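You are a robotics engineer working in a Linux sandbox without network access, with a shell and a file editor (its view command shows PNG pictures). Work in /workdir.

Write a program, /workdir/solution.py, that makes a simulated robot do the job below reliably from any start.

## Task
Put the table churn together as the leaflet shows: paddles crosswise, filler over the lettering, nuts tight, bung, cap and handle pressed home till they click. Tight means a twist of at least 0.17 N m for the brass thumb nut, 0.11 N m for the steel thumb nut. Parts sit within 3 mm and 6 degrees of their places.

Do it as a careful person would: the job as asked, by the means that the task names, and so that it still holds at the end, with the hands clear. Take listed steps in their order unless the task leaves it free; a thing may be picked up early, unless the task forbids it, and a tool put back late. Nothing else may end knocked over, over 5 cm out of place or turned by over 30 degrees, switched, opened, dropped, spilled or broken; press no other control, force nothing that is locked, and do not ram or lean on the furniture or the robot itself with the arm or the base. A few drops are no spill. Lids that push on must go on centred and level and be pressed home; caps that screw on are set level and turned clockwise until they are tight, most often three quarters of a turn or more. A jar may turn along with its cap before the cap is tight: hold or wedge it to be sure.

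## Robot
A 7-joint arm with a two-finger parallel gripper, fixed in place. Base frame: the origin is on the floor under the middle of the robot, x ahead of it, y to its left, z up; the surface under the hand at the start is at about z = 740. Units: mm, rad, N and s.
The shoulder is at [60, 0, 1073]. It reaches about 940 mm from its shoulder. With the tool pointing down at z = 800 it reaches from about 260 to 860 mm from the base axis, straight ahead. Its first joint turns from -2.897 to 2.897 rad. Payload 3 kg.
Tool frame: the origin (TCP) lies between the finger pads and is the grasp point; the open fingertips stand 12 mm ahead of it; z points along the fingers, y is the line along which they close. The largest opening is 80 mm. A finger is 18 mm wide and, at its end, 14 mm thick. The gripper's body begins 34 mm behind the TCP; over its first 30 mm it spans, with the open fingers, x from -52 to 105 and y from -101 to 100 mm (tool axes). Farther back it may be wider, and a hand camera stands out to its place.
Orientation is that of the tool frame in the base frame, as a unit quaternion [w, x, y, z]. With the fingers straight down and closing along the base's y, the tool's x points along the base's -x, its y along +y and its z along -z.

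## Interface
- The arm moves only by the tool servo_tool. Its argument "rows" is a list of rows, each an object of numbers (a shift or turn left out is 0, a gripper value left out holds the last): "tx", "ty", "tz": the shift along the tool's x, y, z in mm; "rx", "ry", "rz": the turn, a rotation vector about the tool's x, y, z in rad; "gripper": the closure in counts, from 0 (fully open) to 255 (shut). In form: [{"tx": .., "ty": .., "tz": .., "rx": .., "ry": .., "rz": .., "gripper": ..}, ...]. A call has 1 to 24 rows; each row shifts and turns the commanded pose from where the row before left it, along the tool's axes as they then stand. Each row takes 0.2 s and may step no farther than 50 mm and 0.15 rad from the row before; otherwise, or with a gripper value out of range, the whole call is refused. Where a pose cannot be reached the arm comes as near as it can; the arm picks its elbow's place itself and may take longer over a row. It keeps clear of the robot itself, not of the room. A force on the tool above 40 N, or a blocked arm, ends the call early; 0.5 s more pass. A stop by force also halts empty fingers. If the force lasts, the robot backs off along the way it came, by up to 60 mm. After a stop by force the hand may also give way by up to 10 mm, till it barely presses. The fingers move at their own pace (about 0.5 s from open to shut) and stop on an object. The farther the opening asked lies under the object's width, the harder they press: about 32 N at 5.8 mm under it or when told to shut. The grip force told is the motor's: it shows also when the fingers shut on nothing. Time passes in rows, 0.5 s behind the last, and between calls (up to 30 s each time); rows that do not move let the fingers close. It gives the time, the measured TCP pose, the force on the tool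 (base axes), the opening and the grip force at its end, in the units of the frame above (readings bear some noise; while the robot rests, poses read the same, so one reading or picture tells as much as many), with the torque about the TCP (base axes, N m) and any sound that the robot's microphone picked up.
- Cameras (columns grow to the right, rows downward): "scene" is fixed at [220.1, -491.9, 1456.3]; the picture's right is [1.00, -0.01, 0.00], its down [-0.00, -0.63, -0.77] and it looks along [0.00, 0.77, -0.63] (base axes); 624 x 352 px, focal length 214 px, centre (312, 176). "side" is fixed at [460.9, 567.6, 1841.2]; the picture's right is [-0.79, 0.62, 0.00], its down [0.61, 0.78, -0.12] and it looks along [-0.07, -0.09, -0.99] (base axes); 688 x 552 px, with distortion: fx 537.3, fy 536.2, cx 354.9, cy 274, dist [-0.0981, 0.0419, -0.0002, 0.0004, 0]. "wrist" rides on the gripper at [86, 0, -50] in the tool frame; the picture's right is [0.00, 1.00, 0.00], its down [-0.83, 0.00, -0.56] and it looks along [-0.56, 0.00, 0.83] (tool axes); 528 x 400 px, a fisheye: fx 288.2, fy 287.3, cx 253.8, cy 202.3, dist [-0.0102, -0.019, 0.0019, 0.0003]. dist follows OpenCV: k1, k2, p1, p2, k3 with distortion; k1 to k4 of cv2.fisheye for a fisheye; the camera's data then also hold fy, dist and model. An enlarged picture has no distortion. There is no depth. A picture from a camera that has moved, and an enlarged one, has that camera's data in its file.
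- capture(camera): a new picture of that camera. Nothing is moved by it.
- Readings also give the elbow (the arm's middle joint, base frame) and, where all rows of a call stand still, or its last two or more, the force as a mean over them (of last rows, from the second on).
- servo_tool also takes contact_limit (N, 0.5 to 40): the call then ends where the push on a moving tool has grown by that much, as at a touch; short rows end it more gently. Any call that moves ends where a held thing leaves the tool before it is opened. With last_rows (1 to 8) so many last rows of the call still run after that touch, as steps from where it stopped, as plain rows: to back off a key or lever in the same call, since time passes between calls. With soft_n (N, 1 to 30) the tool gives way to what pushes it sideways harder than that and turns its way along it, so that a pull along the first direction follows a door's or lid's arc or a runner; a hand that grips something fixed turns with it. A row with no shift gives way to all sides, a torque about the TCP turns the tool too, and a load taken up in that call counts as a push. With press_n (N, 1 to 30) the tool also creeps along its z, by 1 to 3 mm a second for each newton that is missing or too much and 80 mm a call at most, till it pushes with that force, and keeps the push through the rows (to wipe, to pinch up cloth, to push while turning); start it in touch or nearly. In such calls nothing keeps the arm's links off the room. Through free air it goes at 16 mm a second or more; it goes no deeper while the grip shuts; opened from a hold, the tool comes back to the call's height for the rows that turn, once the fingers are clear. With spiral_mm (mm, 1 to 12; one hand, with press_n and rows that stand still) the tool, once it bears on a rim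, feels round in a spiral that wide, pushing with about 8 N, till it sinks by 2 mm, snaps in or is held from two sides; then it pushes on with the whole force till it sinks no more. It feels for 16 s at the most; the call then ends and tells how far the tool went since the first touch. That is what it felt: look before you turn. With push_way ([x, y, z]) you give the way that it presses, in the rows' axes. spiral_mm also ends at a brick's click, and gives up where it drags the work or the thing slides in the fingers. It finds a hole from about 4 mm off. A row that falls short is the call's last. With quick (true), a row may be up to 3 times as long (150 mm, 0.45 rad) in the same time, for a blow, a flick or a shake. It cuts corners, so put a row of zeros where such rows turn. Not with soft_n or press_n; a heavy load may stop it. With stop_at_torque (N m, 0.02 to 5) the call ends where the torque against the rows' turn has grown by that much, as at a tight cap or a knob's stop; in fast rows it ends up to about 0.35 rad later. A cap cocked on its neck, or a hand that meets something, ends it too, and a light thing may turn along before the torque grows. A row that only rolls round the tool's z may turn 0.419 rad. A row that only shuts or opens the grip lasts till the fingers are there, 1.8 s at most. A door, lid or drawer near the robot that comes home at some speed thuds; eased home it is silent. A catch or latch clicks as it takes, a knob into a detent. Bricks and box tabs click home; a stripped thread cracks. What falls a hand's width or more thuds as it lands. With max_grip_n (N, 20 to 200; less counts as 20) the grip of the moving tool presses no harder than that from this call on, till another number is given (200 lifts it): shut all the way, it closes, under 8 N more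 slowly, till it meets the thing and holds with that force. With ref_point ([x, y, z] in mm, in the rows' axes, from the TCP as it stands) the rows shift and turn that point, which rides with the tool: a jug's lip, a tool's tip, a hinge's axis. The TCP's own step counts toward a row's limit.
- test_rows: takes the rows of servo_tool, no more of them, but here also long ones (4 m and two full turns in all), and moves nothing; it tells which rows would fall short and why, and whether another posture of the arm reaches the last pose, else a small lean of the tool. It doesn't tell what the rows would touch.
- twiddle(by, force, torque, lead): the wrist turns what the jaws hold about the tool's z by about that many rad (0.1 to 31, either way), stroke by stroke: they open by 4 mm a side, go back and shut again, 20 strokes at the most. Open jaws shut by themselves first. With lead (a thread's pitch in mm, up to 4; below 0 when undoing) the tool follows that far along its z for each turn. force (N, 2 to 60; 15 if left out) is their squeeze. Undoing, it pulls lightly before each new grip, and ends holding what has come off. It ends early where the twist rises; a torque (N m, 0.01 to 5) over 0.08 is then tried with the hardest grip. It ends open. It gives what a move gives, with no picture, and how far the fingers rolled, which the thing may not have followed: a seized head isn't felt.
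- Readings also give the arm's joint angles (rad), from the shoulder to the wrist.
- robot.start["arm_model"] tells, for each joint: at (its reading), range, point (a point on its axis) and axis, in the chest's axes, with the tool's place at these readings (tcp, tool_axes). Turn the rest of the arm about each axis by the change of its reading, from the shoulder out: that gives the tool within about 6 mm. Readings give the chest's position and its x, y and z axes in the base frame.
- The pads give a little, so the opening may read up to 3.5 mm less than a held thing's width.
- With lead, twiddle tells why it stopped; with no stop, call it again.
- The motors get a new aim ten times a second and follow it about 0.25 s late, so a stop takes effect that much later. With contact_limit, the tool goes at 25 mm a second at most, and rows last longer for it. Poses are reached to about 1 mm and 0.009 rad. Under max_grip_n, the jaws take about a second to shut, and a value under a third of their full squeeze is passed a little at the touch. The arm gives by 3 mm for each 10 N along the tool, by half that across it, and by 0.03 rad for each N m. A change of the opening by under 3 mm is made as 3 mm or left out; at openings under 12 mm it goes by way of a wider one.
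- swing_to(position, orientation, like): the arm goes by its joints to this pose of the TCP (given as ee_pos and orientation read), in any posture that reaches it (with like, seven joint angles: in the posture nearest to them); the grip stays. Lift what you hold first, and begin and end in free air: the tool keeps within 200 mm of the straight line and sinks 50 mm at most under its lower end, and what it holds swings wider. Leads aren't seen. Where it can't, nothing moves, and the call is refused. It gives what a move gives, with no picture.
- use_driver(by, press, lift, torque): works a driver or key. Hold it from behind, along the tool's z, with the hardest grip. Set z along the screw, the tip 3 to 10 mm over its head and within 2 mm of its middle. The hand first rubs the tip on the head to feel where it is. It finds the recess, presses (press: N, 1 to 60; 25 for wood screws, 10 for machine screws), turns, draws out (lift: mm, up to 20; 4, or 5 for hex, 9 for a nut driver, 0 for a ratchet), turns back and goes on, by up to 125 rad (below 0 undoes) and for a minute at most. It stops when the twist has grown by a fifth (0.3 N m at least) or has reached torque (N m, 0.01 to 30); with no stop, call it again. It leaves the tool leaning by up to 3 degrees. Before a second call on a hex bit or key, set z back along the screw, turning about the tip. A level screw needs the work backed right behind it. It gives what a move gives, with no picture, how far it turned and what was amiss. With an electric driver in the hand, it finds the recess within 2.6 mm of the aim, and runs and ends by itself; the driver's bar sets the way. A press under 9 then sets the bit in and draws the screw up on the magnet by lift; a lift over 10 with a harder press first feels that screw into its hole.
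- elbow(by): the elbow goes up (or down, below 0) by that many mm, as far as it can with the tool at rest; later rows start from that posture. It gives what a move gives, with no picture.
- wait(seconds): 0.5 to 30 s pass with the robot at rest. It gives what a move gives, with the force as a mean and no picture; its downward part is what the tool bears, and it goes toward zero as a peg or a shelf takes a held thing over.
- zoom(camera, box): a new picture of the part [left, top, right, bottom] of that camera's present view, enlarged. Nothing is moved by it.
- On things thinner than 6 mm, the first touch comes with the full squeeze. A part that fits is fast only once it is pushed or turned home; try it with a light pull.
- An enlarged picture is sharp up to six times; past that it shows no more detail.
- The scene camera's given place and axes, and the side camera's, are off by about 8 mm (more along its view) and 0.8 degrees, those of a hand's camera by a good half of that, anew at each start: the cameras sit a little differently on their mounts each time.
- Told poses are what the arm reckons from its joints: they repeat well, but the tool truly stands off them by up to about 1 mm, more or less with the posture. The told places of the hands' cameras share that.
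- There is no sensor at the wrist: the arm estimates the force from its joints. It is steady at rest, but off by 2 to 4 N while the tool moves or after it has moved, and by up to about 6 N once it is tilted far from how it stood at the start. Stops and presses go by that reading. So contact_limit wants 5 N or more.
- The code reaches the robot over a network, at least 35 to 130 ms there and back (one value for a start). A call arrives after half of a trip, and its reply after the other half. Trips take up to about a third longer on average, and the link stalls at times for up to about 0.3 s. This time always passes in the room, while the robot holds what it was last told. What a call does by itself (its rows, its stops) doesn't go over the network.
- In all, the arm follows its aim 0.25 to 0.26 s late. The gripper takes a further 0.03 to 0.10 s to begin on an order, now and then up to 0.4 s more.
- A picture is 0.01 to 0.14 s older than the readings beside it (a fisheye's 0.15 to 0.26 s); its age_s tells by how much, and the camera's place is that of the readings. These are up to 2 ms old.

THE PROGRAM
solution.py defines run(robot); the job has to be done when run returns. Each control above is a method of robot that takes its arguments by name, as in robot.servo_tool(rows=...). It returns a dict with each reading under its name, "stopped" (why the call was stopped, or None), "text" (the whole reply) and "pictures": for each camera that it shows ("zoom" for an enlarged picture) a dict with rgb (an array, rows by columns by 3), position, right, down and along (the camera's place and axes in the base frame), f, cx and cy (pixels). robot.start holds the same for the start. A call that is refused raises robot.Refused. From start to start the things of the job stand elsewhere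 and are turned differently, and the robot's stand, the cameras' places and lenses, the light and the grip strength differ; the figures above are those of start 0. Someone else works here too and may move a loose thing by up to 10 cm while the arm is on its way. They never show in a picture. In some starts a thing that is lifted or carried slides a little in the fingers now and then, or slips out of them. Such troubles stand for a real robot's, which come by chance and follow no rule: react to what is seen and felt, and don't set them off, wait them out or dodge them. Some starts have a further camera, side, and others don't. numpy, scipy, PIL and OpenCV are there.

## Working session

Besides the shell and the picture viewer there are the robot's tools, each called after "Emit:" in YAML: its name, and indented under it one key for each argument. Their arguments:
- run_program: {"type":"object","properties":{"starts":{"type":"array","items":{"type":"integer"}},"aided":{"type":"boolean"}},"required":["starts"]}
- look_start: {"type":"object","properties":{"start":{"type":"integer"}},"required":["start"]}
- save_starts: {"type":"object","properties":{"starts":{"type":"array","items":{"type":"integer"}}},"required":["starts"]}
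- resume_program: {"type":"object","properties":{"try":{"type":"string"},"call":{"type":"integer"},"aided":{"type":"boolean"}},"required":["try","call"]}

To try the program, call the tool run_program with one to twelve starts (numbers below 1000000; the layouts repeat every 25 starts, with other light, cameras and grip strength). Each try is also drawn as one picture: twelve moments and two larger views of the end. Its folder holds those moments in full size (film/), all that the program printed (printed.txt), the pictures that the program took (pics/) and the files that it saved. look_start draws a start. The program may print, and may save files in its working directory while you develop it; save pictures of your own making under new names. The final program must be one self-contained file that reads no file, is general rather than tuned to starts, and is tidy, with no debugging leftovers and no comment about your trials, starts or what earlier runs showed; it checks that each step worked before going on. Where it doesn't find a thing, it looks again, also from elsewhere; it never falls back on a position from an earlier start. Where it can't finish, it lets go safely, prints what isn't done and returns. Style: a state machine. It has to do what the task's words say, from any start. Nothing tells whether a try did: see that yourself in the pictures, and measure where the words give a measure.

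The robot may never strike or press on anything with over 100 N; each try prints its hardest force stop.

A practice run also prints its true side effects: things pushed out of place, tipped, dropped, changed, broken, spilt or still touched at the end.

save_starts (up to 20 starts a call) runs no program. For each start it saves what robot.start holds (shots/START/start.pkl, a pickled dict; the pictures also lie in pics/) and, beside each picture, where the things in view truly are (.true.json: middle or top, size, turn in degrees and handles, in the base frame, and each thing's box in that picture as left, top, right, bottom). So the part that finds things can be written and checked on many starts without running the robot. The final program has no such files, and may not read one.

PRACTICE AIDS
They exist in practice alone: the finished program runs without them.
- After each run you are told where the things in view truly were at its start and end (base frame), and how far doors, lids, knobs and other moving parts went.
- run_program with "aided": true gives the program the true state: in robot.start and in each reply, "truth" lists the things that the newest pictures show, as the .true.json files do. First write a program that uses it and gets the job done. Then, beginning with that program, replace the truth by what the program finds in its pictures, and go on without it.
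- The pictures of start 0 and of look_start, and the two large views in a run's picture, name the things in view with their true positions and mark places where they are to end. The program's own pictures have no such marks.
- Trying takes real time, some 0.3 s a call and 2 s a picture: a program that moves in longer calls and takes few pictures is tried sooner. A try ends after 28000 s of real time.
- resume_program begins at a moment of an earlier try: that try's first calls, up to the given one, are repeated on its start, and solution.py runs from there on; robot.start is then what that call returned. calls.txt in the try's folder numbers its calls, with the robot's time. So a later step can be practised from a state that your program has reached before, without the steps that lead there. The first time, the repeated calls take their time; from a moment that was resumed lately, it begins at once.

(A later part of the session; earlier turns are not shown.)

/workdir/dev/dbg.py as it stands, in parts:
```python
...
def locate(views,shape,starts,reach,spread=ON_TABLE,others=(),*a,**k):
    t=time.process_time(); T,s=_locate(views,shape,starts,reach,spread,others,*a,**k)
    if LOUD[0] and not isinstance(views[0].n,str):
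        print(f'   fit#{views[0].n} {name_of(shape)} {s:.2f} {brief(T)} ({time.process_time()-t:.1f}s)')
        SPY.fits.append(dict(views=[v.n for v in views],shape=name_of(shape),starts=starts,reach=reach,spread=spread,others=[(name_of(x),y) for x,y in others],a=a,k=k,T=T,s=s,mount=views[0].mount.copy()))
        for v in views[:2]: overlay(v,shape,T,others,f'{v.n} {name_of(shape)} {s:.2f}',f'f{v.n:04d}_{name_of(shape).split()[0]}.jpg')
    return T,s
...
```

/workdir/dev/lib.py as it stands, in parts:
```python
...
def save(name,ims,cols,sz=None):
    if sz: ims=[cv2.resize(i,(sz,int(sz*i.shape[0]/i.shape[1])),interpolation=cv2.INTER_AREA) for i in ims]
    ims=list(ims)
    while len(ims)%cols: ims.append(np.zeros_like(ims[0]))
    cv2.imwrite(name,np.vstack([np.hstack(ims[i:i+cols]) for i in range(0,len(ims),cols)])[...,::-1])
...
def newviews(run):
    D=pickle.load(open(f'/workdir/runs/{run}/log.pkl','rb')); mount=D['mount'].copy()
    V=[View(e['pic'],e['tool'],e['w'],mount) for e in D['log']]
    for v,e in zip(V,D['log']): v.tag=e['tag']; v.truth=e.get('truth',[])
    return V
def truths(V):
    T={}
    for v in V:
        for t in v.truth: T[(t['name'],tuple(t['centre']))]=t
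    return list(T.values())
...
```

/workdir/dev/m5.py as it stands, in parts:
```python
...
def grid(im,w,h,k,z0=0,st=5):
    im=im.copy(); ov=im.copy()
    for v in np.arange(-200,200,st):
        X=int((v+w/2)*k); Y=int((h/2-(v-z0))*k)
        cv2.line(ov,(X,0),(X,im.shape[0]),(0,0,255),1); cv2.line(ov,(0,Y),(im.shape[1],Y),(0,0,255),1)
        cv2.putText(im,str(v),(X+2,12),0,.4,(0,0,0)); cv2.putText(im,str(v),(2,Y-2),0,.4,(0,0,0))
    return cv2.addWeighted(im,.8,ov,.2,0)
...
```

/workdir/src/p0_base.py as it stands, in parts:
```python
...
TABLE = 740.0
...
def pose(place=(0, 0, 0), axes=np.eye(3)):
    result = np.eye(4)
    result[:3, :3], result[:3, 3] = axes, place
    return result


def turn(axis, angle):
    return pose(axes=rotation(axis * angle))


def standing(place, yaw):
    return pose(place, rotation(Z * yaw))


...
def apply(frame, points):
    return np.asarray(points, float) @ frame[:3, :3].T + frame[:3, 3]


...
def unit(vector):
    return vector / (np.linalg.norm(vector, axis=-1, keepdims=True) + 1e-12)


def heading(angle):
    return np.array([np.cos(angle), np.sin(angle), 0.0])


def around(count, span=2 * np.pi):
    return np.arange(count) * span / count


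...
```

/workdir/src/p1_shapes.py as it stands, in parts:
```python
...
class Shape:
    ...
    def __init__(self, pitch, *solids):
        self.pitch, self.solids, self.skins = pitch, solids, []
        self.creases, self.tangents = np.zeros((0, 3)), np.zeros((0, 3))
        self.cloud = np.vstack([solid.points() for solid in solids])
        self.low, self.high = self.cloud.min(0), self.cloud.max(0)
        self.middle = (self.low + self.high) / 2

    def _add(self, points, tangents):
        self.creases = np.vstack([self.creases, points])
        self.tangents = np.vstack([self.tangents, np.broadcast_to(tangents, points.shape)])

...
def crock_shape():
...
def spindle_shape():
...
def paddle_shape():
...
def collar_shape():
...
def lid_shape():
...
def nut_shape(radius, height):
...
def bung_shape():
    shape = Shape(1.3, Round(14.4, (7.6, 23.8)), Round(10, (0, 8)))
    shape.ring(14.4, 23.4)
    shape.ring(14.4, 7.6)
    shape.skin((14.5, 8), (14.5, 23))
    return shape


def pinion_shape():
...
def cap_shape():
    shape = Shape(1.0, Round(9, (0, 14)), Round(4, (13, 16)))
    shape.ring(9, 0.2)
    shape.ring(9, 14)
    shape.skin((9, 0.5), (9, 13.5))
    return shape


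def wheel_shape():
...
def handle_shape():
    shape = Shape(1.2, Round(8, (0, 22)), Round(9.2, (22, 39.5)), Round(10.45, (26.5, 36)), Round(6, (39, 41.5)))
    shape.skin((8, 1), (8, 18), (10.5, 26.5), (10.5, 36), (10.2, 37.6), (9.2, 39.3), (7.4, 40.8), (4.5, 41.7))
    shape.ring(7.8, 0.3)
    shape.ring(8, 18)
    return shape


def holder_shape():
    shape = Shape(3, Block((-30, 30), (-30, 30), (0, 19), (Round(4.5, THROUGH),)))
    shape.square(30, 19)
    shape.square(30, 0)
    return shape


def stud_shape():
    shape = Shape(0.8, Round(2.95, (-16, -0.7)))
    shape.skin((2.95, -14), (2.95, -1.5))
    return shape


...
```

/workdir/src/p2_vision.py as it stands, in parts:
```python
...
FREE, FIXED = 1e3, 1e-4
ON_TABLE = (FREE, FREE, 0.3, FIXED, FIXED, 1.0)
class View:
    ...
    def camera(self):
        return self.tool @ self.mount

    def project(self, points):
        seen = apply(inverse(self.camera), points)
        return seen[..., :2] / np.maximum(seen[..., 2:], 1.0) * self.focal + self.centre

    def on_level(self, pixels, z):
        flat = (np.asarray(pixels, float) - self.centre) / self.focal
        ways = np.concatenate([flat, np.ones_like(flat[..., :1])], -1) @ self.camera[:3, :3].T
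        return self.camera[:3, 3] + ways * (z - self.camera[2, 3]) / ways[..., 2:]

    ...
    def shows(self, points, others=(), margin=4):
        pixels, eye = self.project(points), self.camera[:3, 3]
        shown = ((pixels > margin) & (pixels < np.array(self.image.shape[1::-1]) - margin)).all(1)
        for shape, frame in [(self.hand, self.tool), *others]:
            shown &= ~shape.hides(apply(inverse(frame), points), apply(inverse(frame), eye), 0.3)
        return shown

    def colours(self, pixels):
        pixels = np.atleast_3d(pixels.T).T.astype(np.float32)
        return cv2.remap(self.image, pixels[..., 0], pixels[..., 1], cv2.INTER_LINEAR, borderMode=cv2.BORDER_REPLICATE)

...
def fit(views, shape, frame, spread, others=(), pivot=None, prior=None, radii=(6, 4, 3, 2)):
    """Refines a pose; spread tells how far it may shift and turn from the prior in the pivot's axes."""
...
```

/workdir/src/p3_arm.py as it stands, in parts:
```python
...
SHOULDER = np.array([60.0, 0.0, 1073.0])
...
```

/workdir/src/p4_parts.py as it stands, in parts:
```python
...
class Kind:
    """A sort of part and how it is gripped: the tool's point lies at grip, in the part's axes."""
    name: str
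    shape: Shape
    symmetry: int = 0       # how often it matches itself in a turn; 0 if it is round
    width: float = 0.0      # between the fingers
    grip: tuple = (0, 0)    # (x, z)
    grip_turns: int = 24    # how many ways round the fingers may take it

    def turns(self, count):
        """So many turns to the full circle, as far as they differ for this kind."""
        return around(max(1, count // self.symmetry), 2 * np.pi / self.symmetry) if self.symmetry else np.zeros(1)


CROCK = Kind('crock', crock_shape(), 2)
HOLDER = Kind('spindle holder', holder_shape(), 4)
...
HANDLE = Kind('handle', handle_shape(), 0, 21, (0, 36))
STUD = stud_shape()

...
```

View /workdir/pics/m.png

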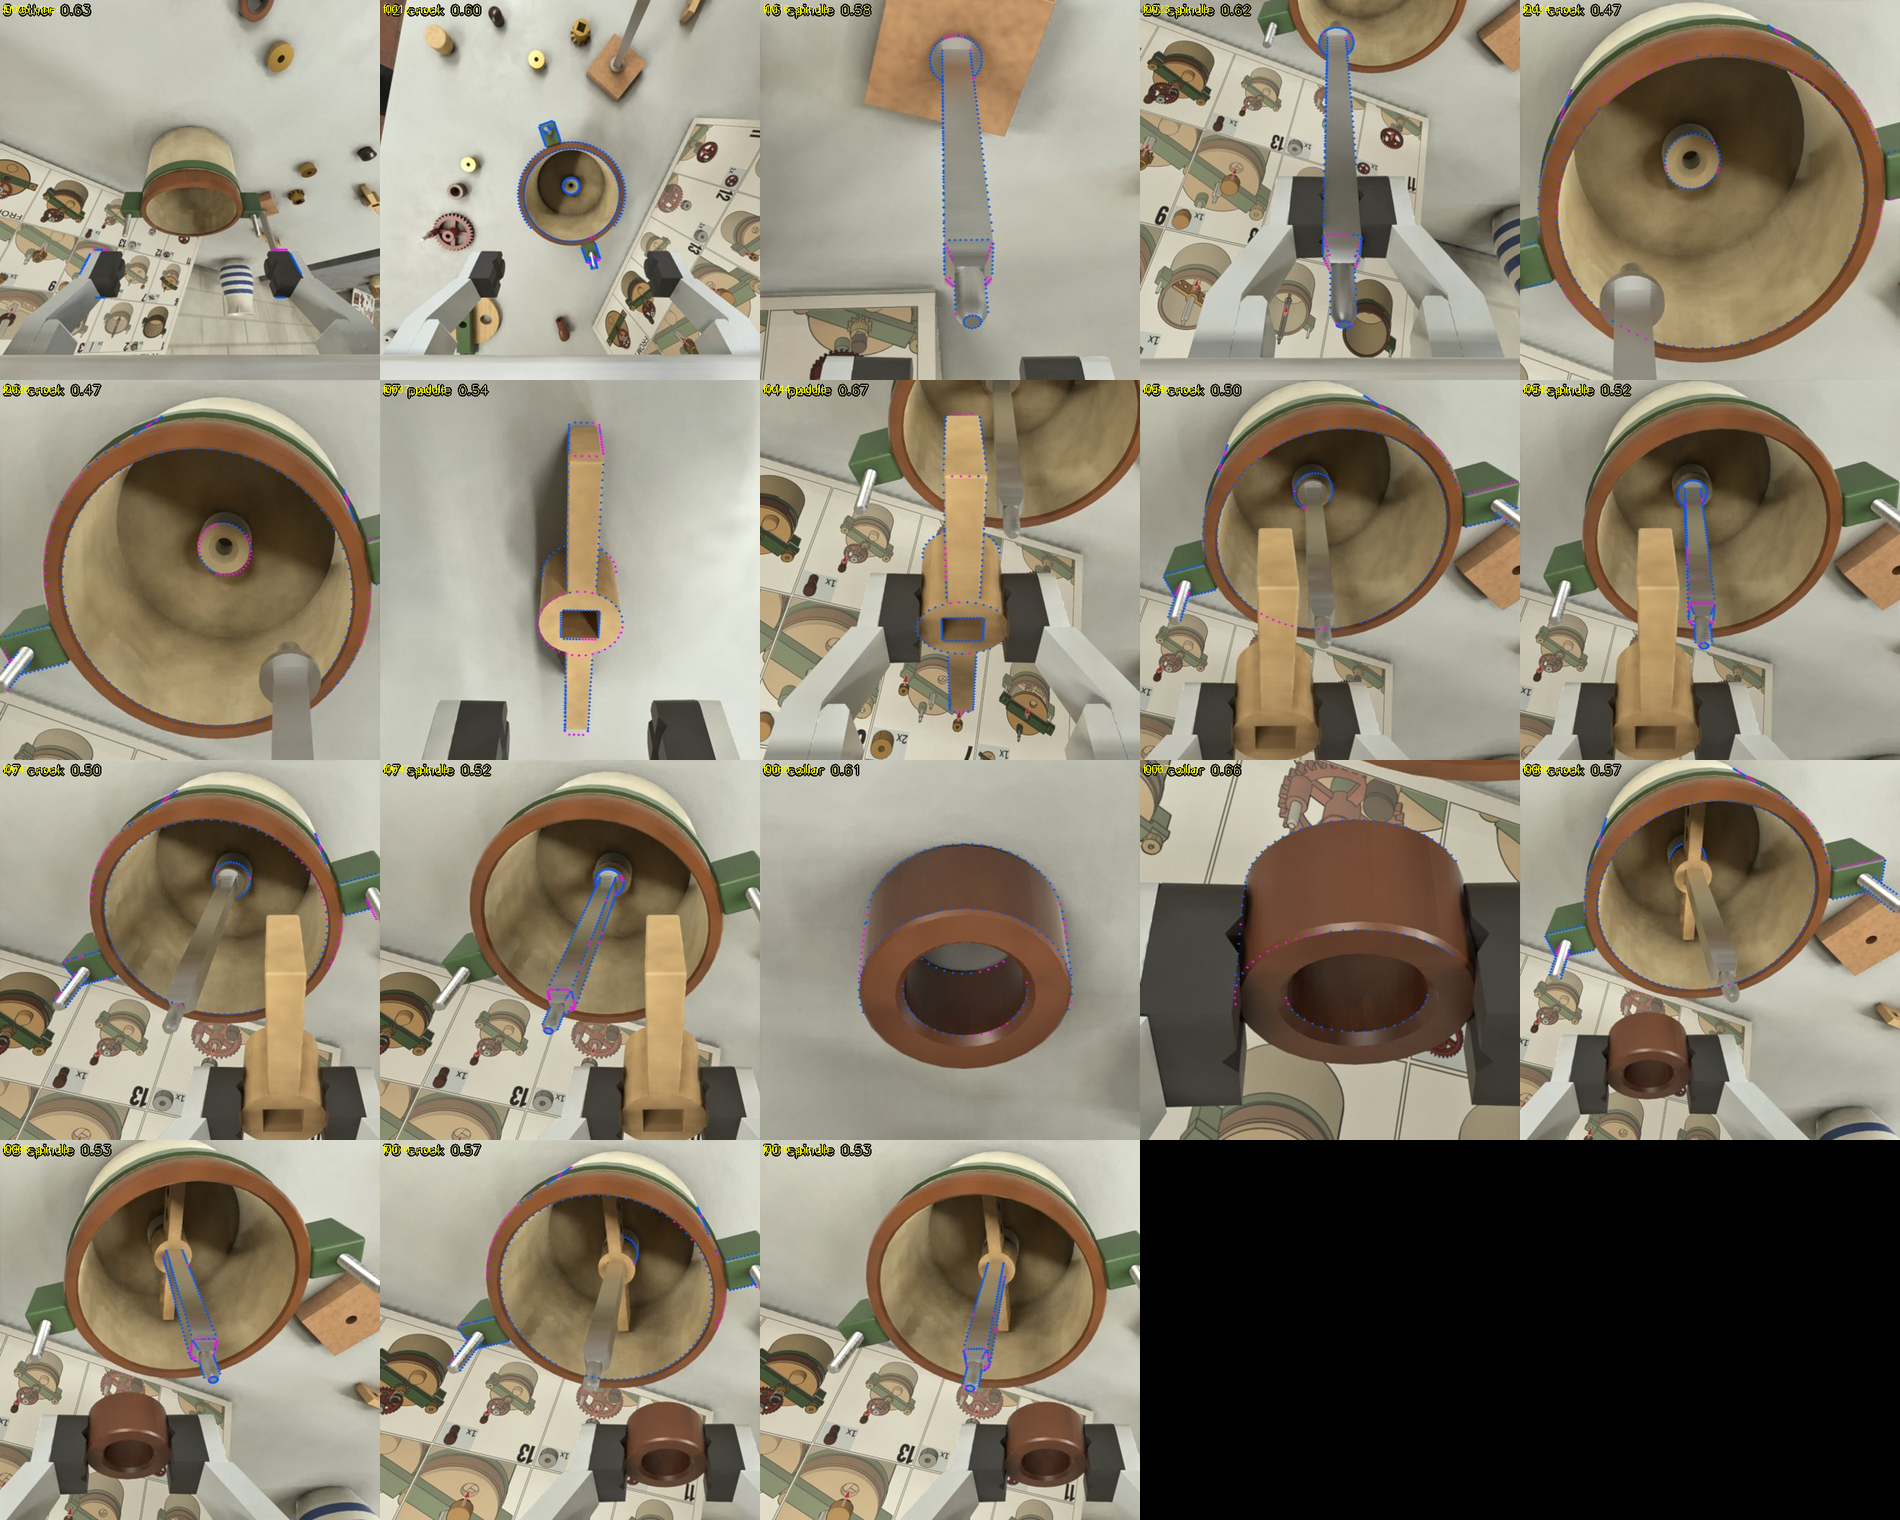

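```bash
cd /workdir/dev; python3 - <<'E'
from lib import *
V=newviews('009_start8'); W=newviews('009_start0')
med=lambda V:np.uint8(np.median([v.image for v in V[:10]],0))
save('../pics/m.png',[np.uint8(v.image) for v in V[:10]]+[med(V),med(W)],4,480)
print([ (v.focal,v.centre) for v in V[:3]])
E
```

```text
[(263.0, array([263.3, 263.3])), (263.0, array([263.3, 263.3])), (263.0, array([263.3, 263.3]))]
```

View /workdir/pics/m.png

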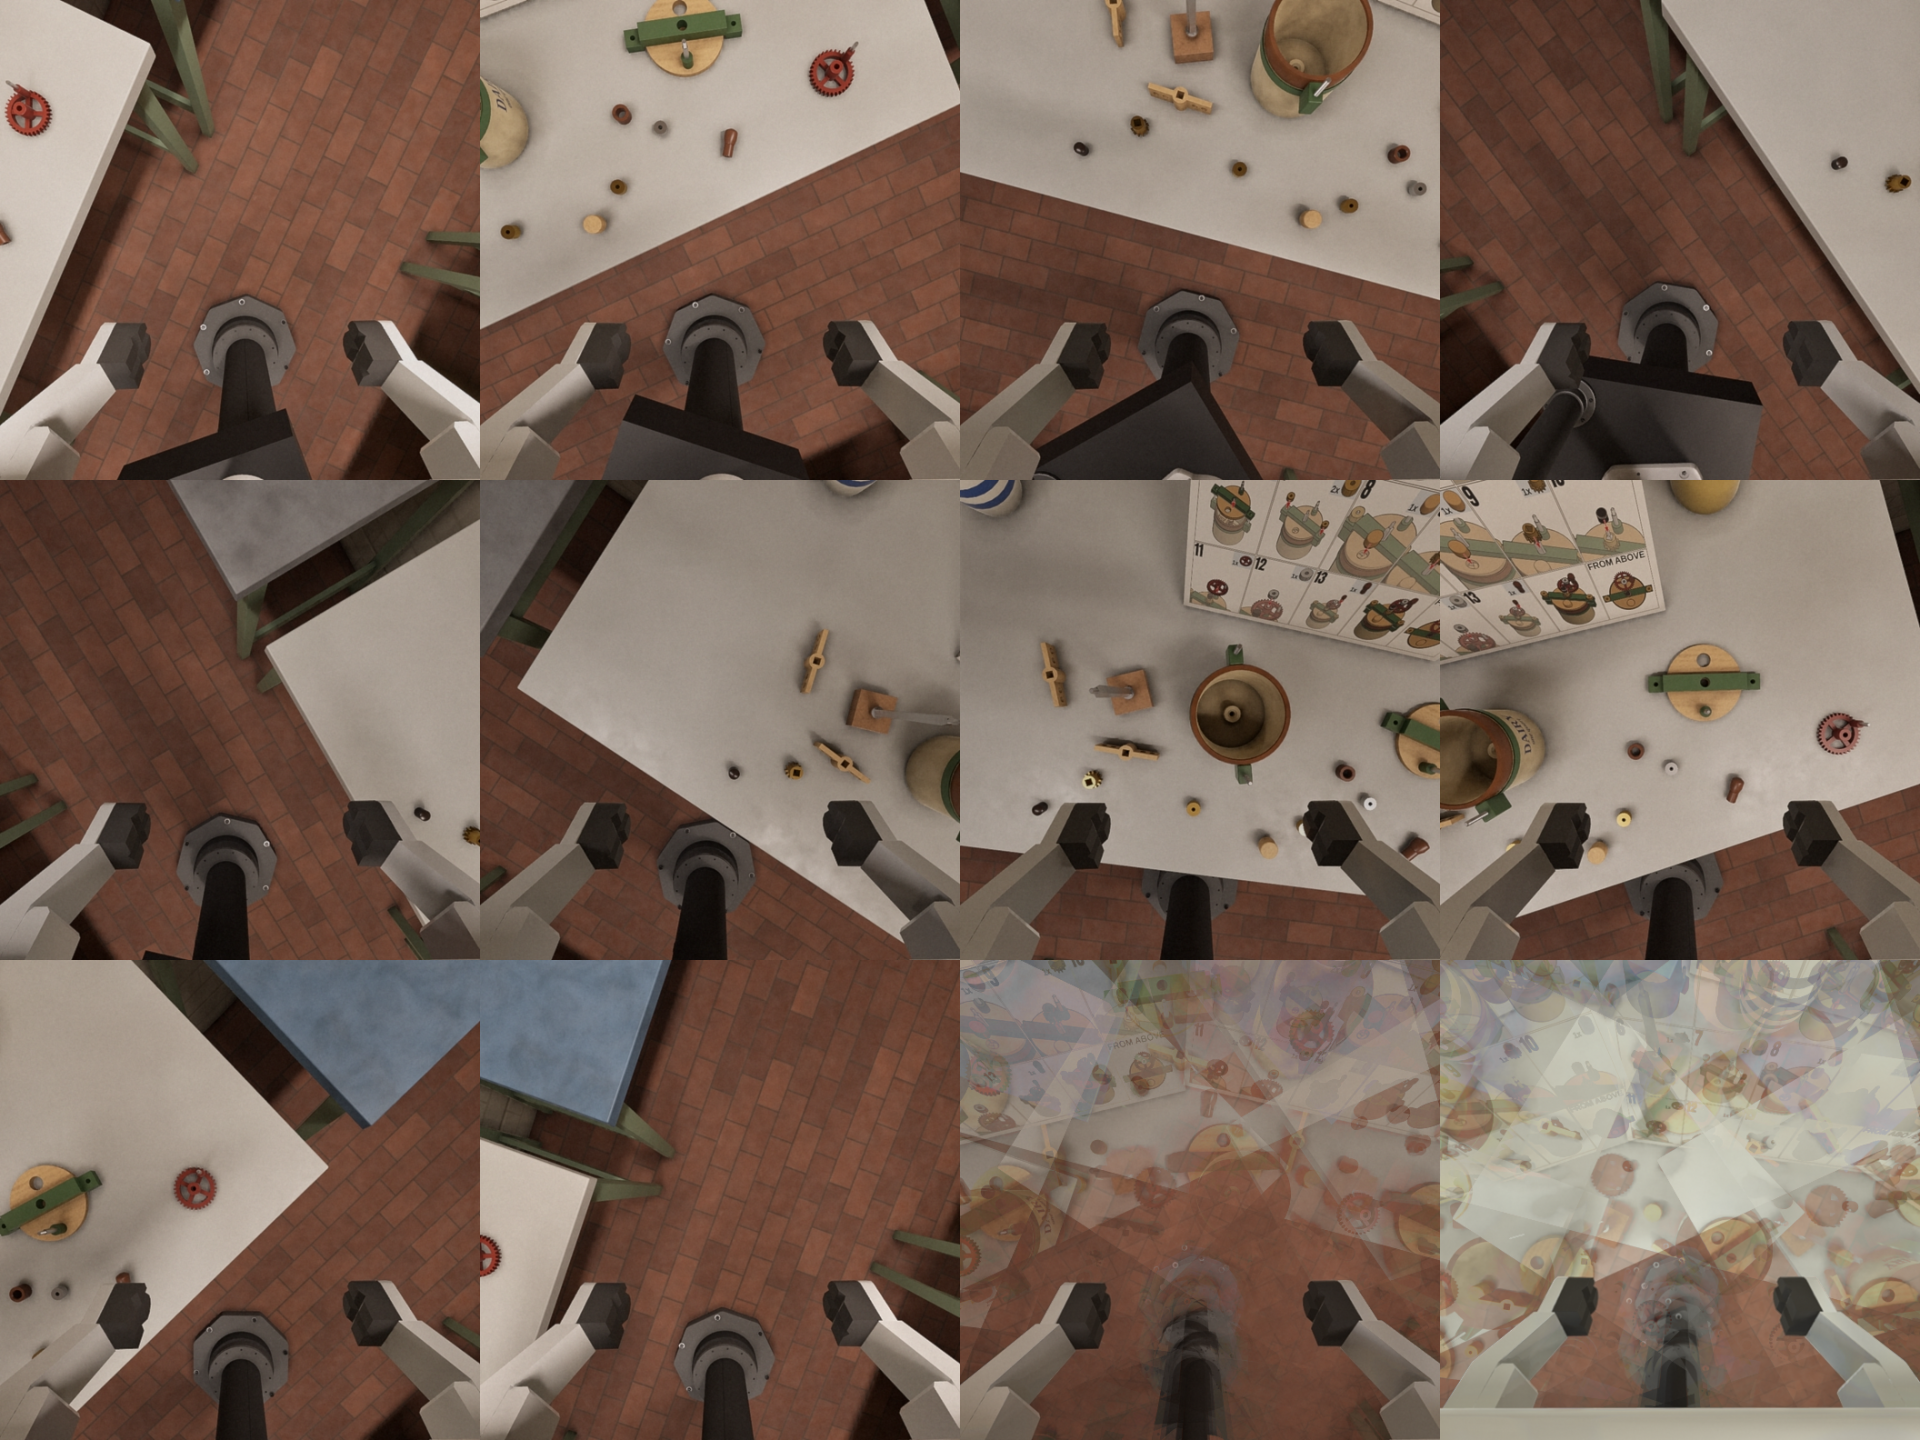

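```bash
cd /workdir/src && python3 - <<'E'
s=open('p1_shapes.py').read()
s=s.replace('''        self.middle = (self.low + self.high) / 2
''','''        self.middle = (self.low + self.high) / 2
        body = solids[0].points()
        radius = (body[:, 0].max() + max(body[:, 0].max() / 2, np.hypot(*body[:, :2].T).min())) / 2
        self.patch = np.array([radius * heading(a) + (body[:, 2].max() - 1) * Z for a in around(24)])
''')
open('p1_shapes.py','w').write(s)
s=open('p4_parts.py').read()
s=s.replace('''    symmetry: int = 0       # how often it matches itself in a turn; 0 if it is round
''','''    tint: tuple             # of its main body, against the table's colour
    area: float             # that it covers on the table
    symmetry: int = 0       # how often it matches itself in a turn; 0 if it is round
''')
a=s.index("CROCK = Kind("); b=s.index("STUD = stud_shape()")
s=s[:a]+'''CROCK = Kind('crock', crock_shape(), (0.55, 0.45, -0.9), 14000, 2)
HOLDER = Kind('spindle holder', holder_shape(), (0.35, 0.3, -0.4), 3700, 4)
SPINDLE = Kind('spindle', spindle_shape(), (0, 0, -0.3), 1500, 4, 10, (0, 128), 4)
PADDLE = Kind('paddle', paddle_shape(), (0.17, 0.35, -0.1), 1300, 2, 24, (0, 22), 2)
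COLLAR = Kind('collar', collar_shape(), (0.5, 0.3, -0.9), 550, 0, 25.8, (0, 15))
LID = Kind('lid', lid_shape(), (0.17, 0.35, -0.1), 13500, 1, 26, (30, 21.5), 2)
BRASS_NUT = Kind('brass nut', nut_shape(11.2, 14), (0.2, 0.7, -0.4), 420, 0, 22, (0, 21.5))
BUNG = Kind('bung', bung_shape(), (0.17, 0.35, -0.1), 680, 0, 29, (0, 27))
PINION = Kind('pinion', pinion_shape(), (0.2, 0.7, -0.4), 600, 4, 21, (0, 22))
CAP = Kind('cap', cap_shape(), (0.2, 0.1, -1.3), 280, 0, 18, (0, 16))
WHEEL = Kind('wheel', wheel_shape(), (0.8, 0.15, -1.0), 3600, 1, 20, (0, 21), 2)
STEEL_NUT = Kind('steel nut', nut_shape(10.5, 12), (0, 0, -0.2), 370, 0, 20.5, (0, 16))
HANDLE = Kind('handle', handle_shape(), (0.5, 0.4, -0.9), 800, 0, 21, (0, 36))
'''+s[b:]
open('p4_parts.py','w').write(s)
E
cat > p5_table.py <<'E'
# ---------------------------------------------------------------- what lies on the table

def tints(colours, white):
    """Red over green, green over blue and lightness, as logarithms against the table's colour."""
    red, green, blue = np.moveaxis(np.log((colours + 8) / (white + 8)), -1, 0)
    return np.stack([red - green, green - blue, green], -1)


def table_white(views):
    pixels = np.vstack([cv2.blur(view.image, (5, 5))[:320:6, ::6].reshape(-1, 3) for view in views])
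    return np.median(pixels[pixels[:, 2] > np.percentile(pixels[:, 2], 65)], 0)


def disc(radius):
    return cv2.getStructuringElement(cv2.MORPH_ELLIPSE, (2 * radius + 1,) * 2)


def bare_table(view, white):
    """Masks of the pixels that show the bare table and of those that the hand doesn't hide."""
    tint = tints(cv2.GaussianBlur(view.image, (0, 0), 1.0), white)
    slope = np.hypot(*np.gradient(tint[..., 2]))
    marked = (np.hypot(tint[..., 0], tint[..., 1]) > 0.15) | (tint[..., 2] < -0.9) | (slope > 0.035)
    height, width = marked.shape
    coarse = np.stack(np.meshgrid(np.arange(2, width, 4), np.arange(2, height, 4)), -1)
    open_view = view.shows(view.on_level(coarse, TABLE).reshape(-1, 3), margin=0).reshape(coarse.shape[:2])
    open_view = cv2.resize(cv2.erode(np.uint8(open_view), disc(3)), (width, height), interpolation=cv2.INTER_NEAREST)
    plain = open_view & (1 - cv2.morphologyEx(np.uint8(marked), cv2.MORPH_CLOSE, disc(3)))
    _, labels, stats, _ = cv2.connectedComponentsWithStats(plain, connectivity=4)
    return np.uint8(plain & (stats[labels, cv2.CC_STAT_AREA] > 7000)), open_view


class TableMap:
    """A grid over the table: what some view showed bare, and what no view did."""
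    CELL, HALF = 2.0, 1100.0

    def __init__(self, views, white):
        line = np.arange(-self.HALF, self.HALF, self.CELL, dtype=np.float32)
        self.bare, seen = np.zeros((2, len(line), len(line)), bool)
        for view in views:
            corners = np.float32([(0, 0), (1, 0), (1, 1), (0, 1)]) * (np.array(view.image.shape[1::-1]) - 1)
            cells = self.cells(view.on_level(corners, TABLE + 9))
            warp = cv2.getPerspectiveTransform(np.float32(corners), np.float32(cells))
            for total, mask in zip((self.bare, seen), bare_table(view, white)):
                total |= cv2.warpPerspective(mask, warp, total.shape, flags=cv2.INTER_NEAREST) > 0
        self.covered = np.uint8(~self.bare)
        self.seen = seen

    def cells(self, points):
        return (points[..., :2] - SHOULDER[:2] + self.HALF) / self.CELL

    def points(self, mask):
        rows, columns = np.nonzero(mask)
        return np.c_[np.c_[columns, rows] * self.CELL - self.HALF + SHOULDER[:2], np.full(len(rows), TABLE)]

    def read(self, grid, points):
        cells = np.clip(np.round(self.cells(points)).astype(int), 0, len(grid) - 1)
        return grid[cells[..., 1], cells[..., 0]]

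    def blobs(self):
        """The points of each patch that is small enough to be a part."""
        covered = cv2.morphologyEx(self.covered, cv2.MORPH_OPEN, disc(1))
        count, labels, stats, _ = cv2.connectedComponentsWithStats(covered, connectivity=4)
        areas = stats[:, cv2.CC_STAT_AREA] * self.CELL ** 2
        return [self.points(labels == i) for i in range(1, count) if 70 < areas[i] < 45000]

    def explain(self, thing):
        hull = cv2.convexHull(np.round(self.cells(thing.cloud)).astype(np.int32))
        cv2.fillConvexPoly(self.covered, hull, 0)
        cv2.polylines(self.covered, [hull], True, 0, 5)


def tint_match(views, kind, frame, white):
    """From 0 to 1: how well the colour at that pose suits the kind, in the view where it suits best."""
    points = apply(frame, kind.shape.patch)
    shown = [view.colours(view.project(points)[view.shows(points)][None])[0] for view in views if view.shows(points).sum() > 8]
    errors = [np.linalg.norm((tints(np.median(c, 0), white) - kind.tint) / (0.2, 0.3, 0.8)) for c in shown]
    return np.exp(-0.5 * min(errors, default=9) ** 2)


def resting_poses(kind, place):
    """How a part of that kind stands or lies on the table as it is laid out."""
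    if kind is HANDLE:
        return [standing(place, a) @ pose((-21, 0, 7.4)) @ turn(Y, 1.46) for a in around(24)]
    return [standing(place, a) for a in kind.turns(max(24, round(kind.shape.high[0] * 0.8)))]


def recognise(views, kind, blob, white, others):
    """The best pose of that kind within the blob, and how well edges and colour bear it out."""
    centre = blob.mean(0)
    points = blob[::len(blob) // 40 + 1] + 10 * Z
    views = sorted(views, key=lambda v: 2 * -v.shows(points, others).mean() + unit(centre - v.camera[:3, 3])[2])
    views = [v for v in views[:3] if v is views[0] or v.shows(points, others).mean() > 0.8]
    reach = 5 + np.sqrt(max(len(blob) * TableMap.CELL ** 2 - kind.area, 0.01 * kind.area))
    starts = resting_poses(kind, centre)
    spread = (*ON_TABLE[:5], 1.0 if len(starts) > 1 else FIXED)
    frame, _ = locate(views[:1], kind.shape, starts, reach, spread, others, radii=(4, 3, 2))
    agreed = np.mean([fit([view], kind.shape, frame, spread, others, radii=(4, 2, 2))[1] for view in views])
    return frame, agreed, tint_match(views, kind, frame, white)


E
cd ../dev; cat > t4.py <<'E'
from lib import *
NAMES={'churn crock':CROCK,'churn paddle':PADDLE,'paddle collar':COLLAR,'churn lid':LID,'churn pinion':PINION,'crank wheel':WHEEL,'brass thumb nut':BRASS_NUT,'spindle cap':CAP,'steel thumb nut':STEEL_NUT,'crank handle':HANDLE,'filler bung':BUNG,'spindle holder':HOLDER}
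ims=[]
for run in ('009_start0','009_start8'):
    V=newviews(run)[:10]; T=[t for t in truths(V) if t['name'] in NAMES]; t0=time.time()
    white=table_white(V); M=TableMap(V,white); B=M.blobs(); print(white,time.time()-t0)
    ims.append(np.uint8(np.dstack([M.bare*255,M.bare*255,M.seen*255]))[::-1][:750,350:])
    for b in B:
        c=b.mean(0); t=min(T,key=lambda t:np.linalg.norm(c[:2]-t['centre'][:2])); d=np.linalg.norm(c[:2]-t['centre'][:2]); A=len(b)*4
        out=[]
        for k in NAMES.values():
            if .4<A/k.area<2.5:
                F,s,m=recognise(V,k,b,white,()); out.append((s*m**.3,f'{k.name} {s:.2f}/{m:.2f}'))
        print(f"{t['name']:16s} d={d:5.1f} A={A:6d}",[o for _,o in sorted(out)[::-1][:3]])
    print(time.time()-t0)
save('../pics/m.png',ims,2)
E
python3 t4.py
```

```text
[210.   210.6  197.28] 0.5087916851043701
steel thumb nut  d=  2.0 A=   148 ['cap 0.36/0.27']
churn lid        d=  2.5 A= 13352 ['lid 0.55/0.98', 'crock 0.16/0.01']
crank wheel      d=  0.6 A=  3656 ['wheel 0.42/0.81', 'spindle holder 0.28/0.56']
paddle collar    d=  1.5 A=   724 ['collar 0.55/0.69', 'steel nut 0.50/0.63', 'handle 0.48/0.60']
brass thumb nut  d=  2.7 A=   556 ['brass nut 0.58/0.82', 'steel nut 0.60/0.41', 'handle 0.42/0.37']
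crank handle     d=  2.2 A=  1036 ['handle 0.61/0.72', 'collar 0.36/0.47', 'bung 0.31/0.56']
filler bung      d=  3.1 A=   820 ['bung 0.59/0.92', 'steel nut 0.32/0.98', 'collar 0.43/0.17']
churn crock      d=  2.6 A= 14544 ['crock 0.45/0.71', 'lid 0.19/0.84']
spindle cap      d=  2.1 A=   472 ['cap 0.62/0.90', 'steel nut 0.42/1.00', 'bung 0.28/0.37']
brass thumb nut  d=  2.0 A=   604 ['brass nut 0.71/0.74', 'steel nut 0.66/0.75', 'bung 0.38/0.55']
churn paddle     d=  4.8 A=  1888 ['paddle 0.55/0.90', 'handle 0.41/0.19', 'spindle holder 0.15/0.23']
spindle holder   d=  2.0 A=  4800 ['spindle holder 0.56/0.91', 'wheel 0.26/0.01']
churn pinion     d=  2.8 A=   788 ['brass nut 0.46/0.79', 'steel nut 0.49/0.53', 'pinion 0.41/0.64']
churn paddle     d=  8.9 A=  2280 ['paddle 0.59/0.97', 'spindle holder 0.17/0.37', 'wheel 0.32/0.00']
7.751703500747681
[170.   157.88 146.24] 0.4908936023712158
crank wheel      d=  1.4 A=  4340 ['wheel 0.60/0.90', 'spindle holder 0.31/0.59']
crank handle     d=  1.4 A=  1464 ['handle 0.71/0.80', 'bung 0.37/0.49', 'pinion 0.36/0.18']
churn lid        d=  1.0 A= 15456 ['lid 0.57/0.98', 'crock 0.21/0.01']
steel thumb nut  d=  3.0 A=   540 ['steel nut 0.66/0.95', 'cap 0.44/0.49', 'bung 0.36/0.37']
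brass thumb nut  d=  3.5 A=   936 ['brass nut 0.62/0.80', 'handle 0.46/0.44', 'pinion 0.36/0.75']
filler bung      d=  5.3 A=  1308 ['bung 0.60/0.97', 'collar 0.36/0.14', 'paddle 0.17/0.98']
paddle collar    d=  1.3 A=  1000 ['collar 0.61/0.73', 'handle 0.45/0.67', 'bung 0.42/0.56']
brass thumb nut  d=  3.4 A=  1040 ['brass nut 0.73/0.80', 'pinion 0.39/0.86', 'bung 0.37/0.94']
churn crock      d=  4.1 A= 14524 ['crock 0.65/0.87', 'lid 0.23/0.87']
churn paddle     d=  4.5 A=  2936 ['paddle 0.60/0.96', 'spindle holder 0.20/0.27', 'wheel 0.27/0.00']
churn pinion     d=  1.9 A=   932 ['pinion 0.53/0.77', 'handle 0.46/0.47', 'bung 0.41/0.57']
spindle cap      d=  2.0 A=   608 ['cap 0.78/0.97', 'steel nut 0.42/0.36', 'handle 0.40/0.19']
spindle holder   d=  4.0 A=  5588 ['spindle holder 0.64/0.92', 'lid 0.17/0.42', 'wheel 0.26/0.02']
churn paddle     d=  4.7 A=  3416 ['spindle holder 0.21/0.25', 'wheel 0.26/0.00']
9.106312036514282
```

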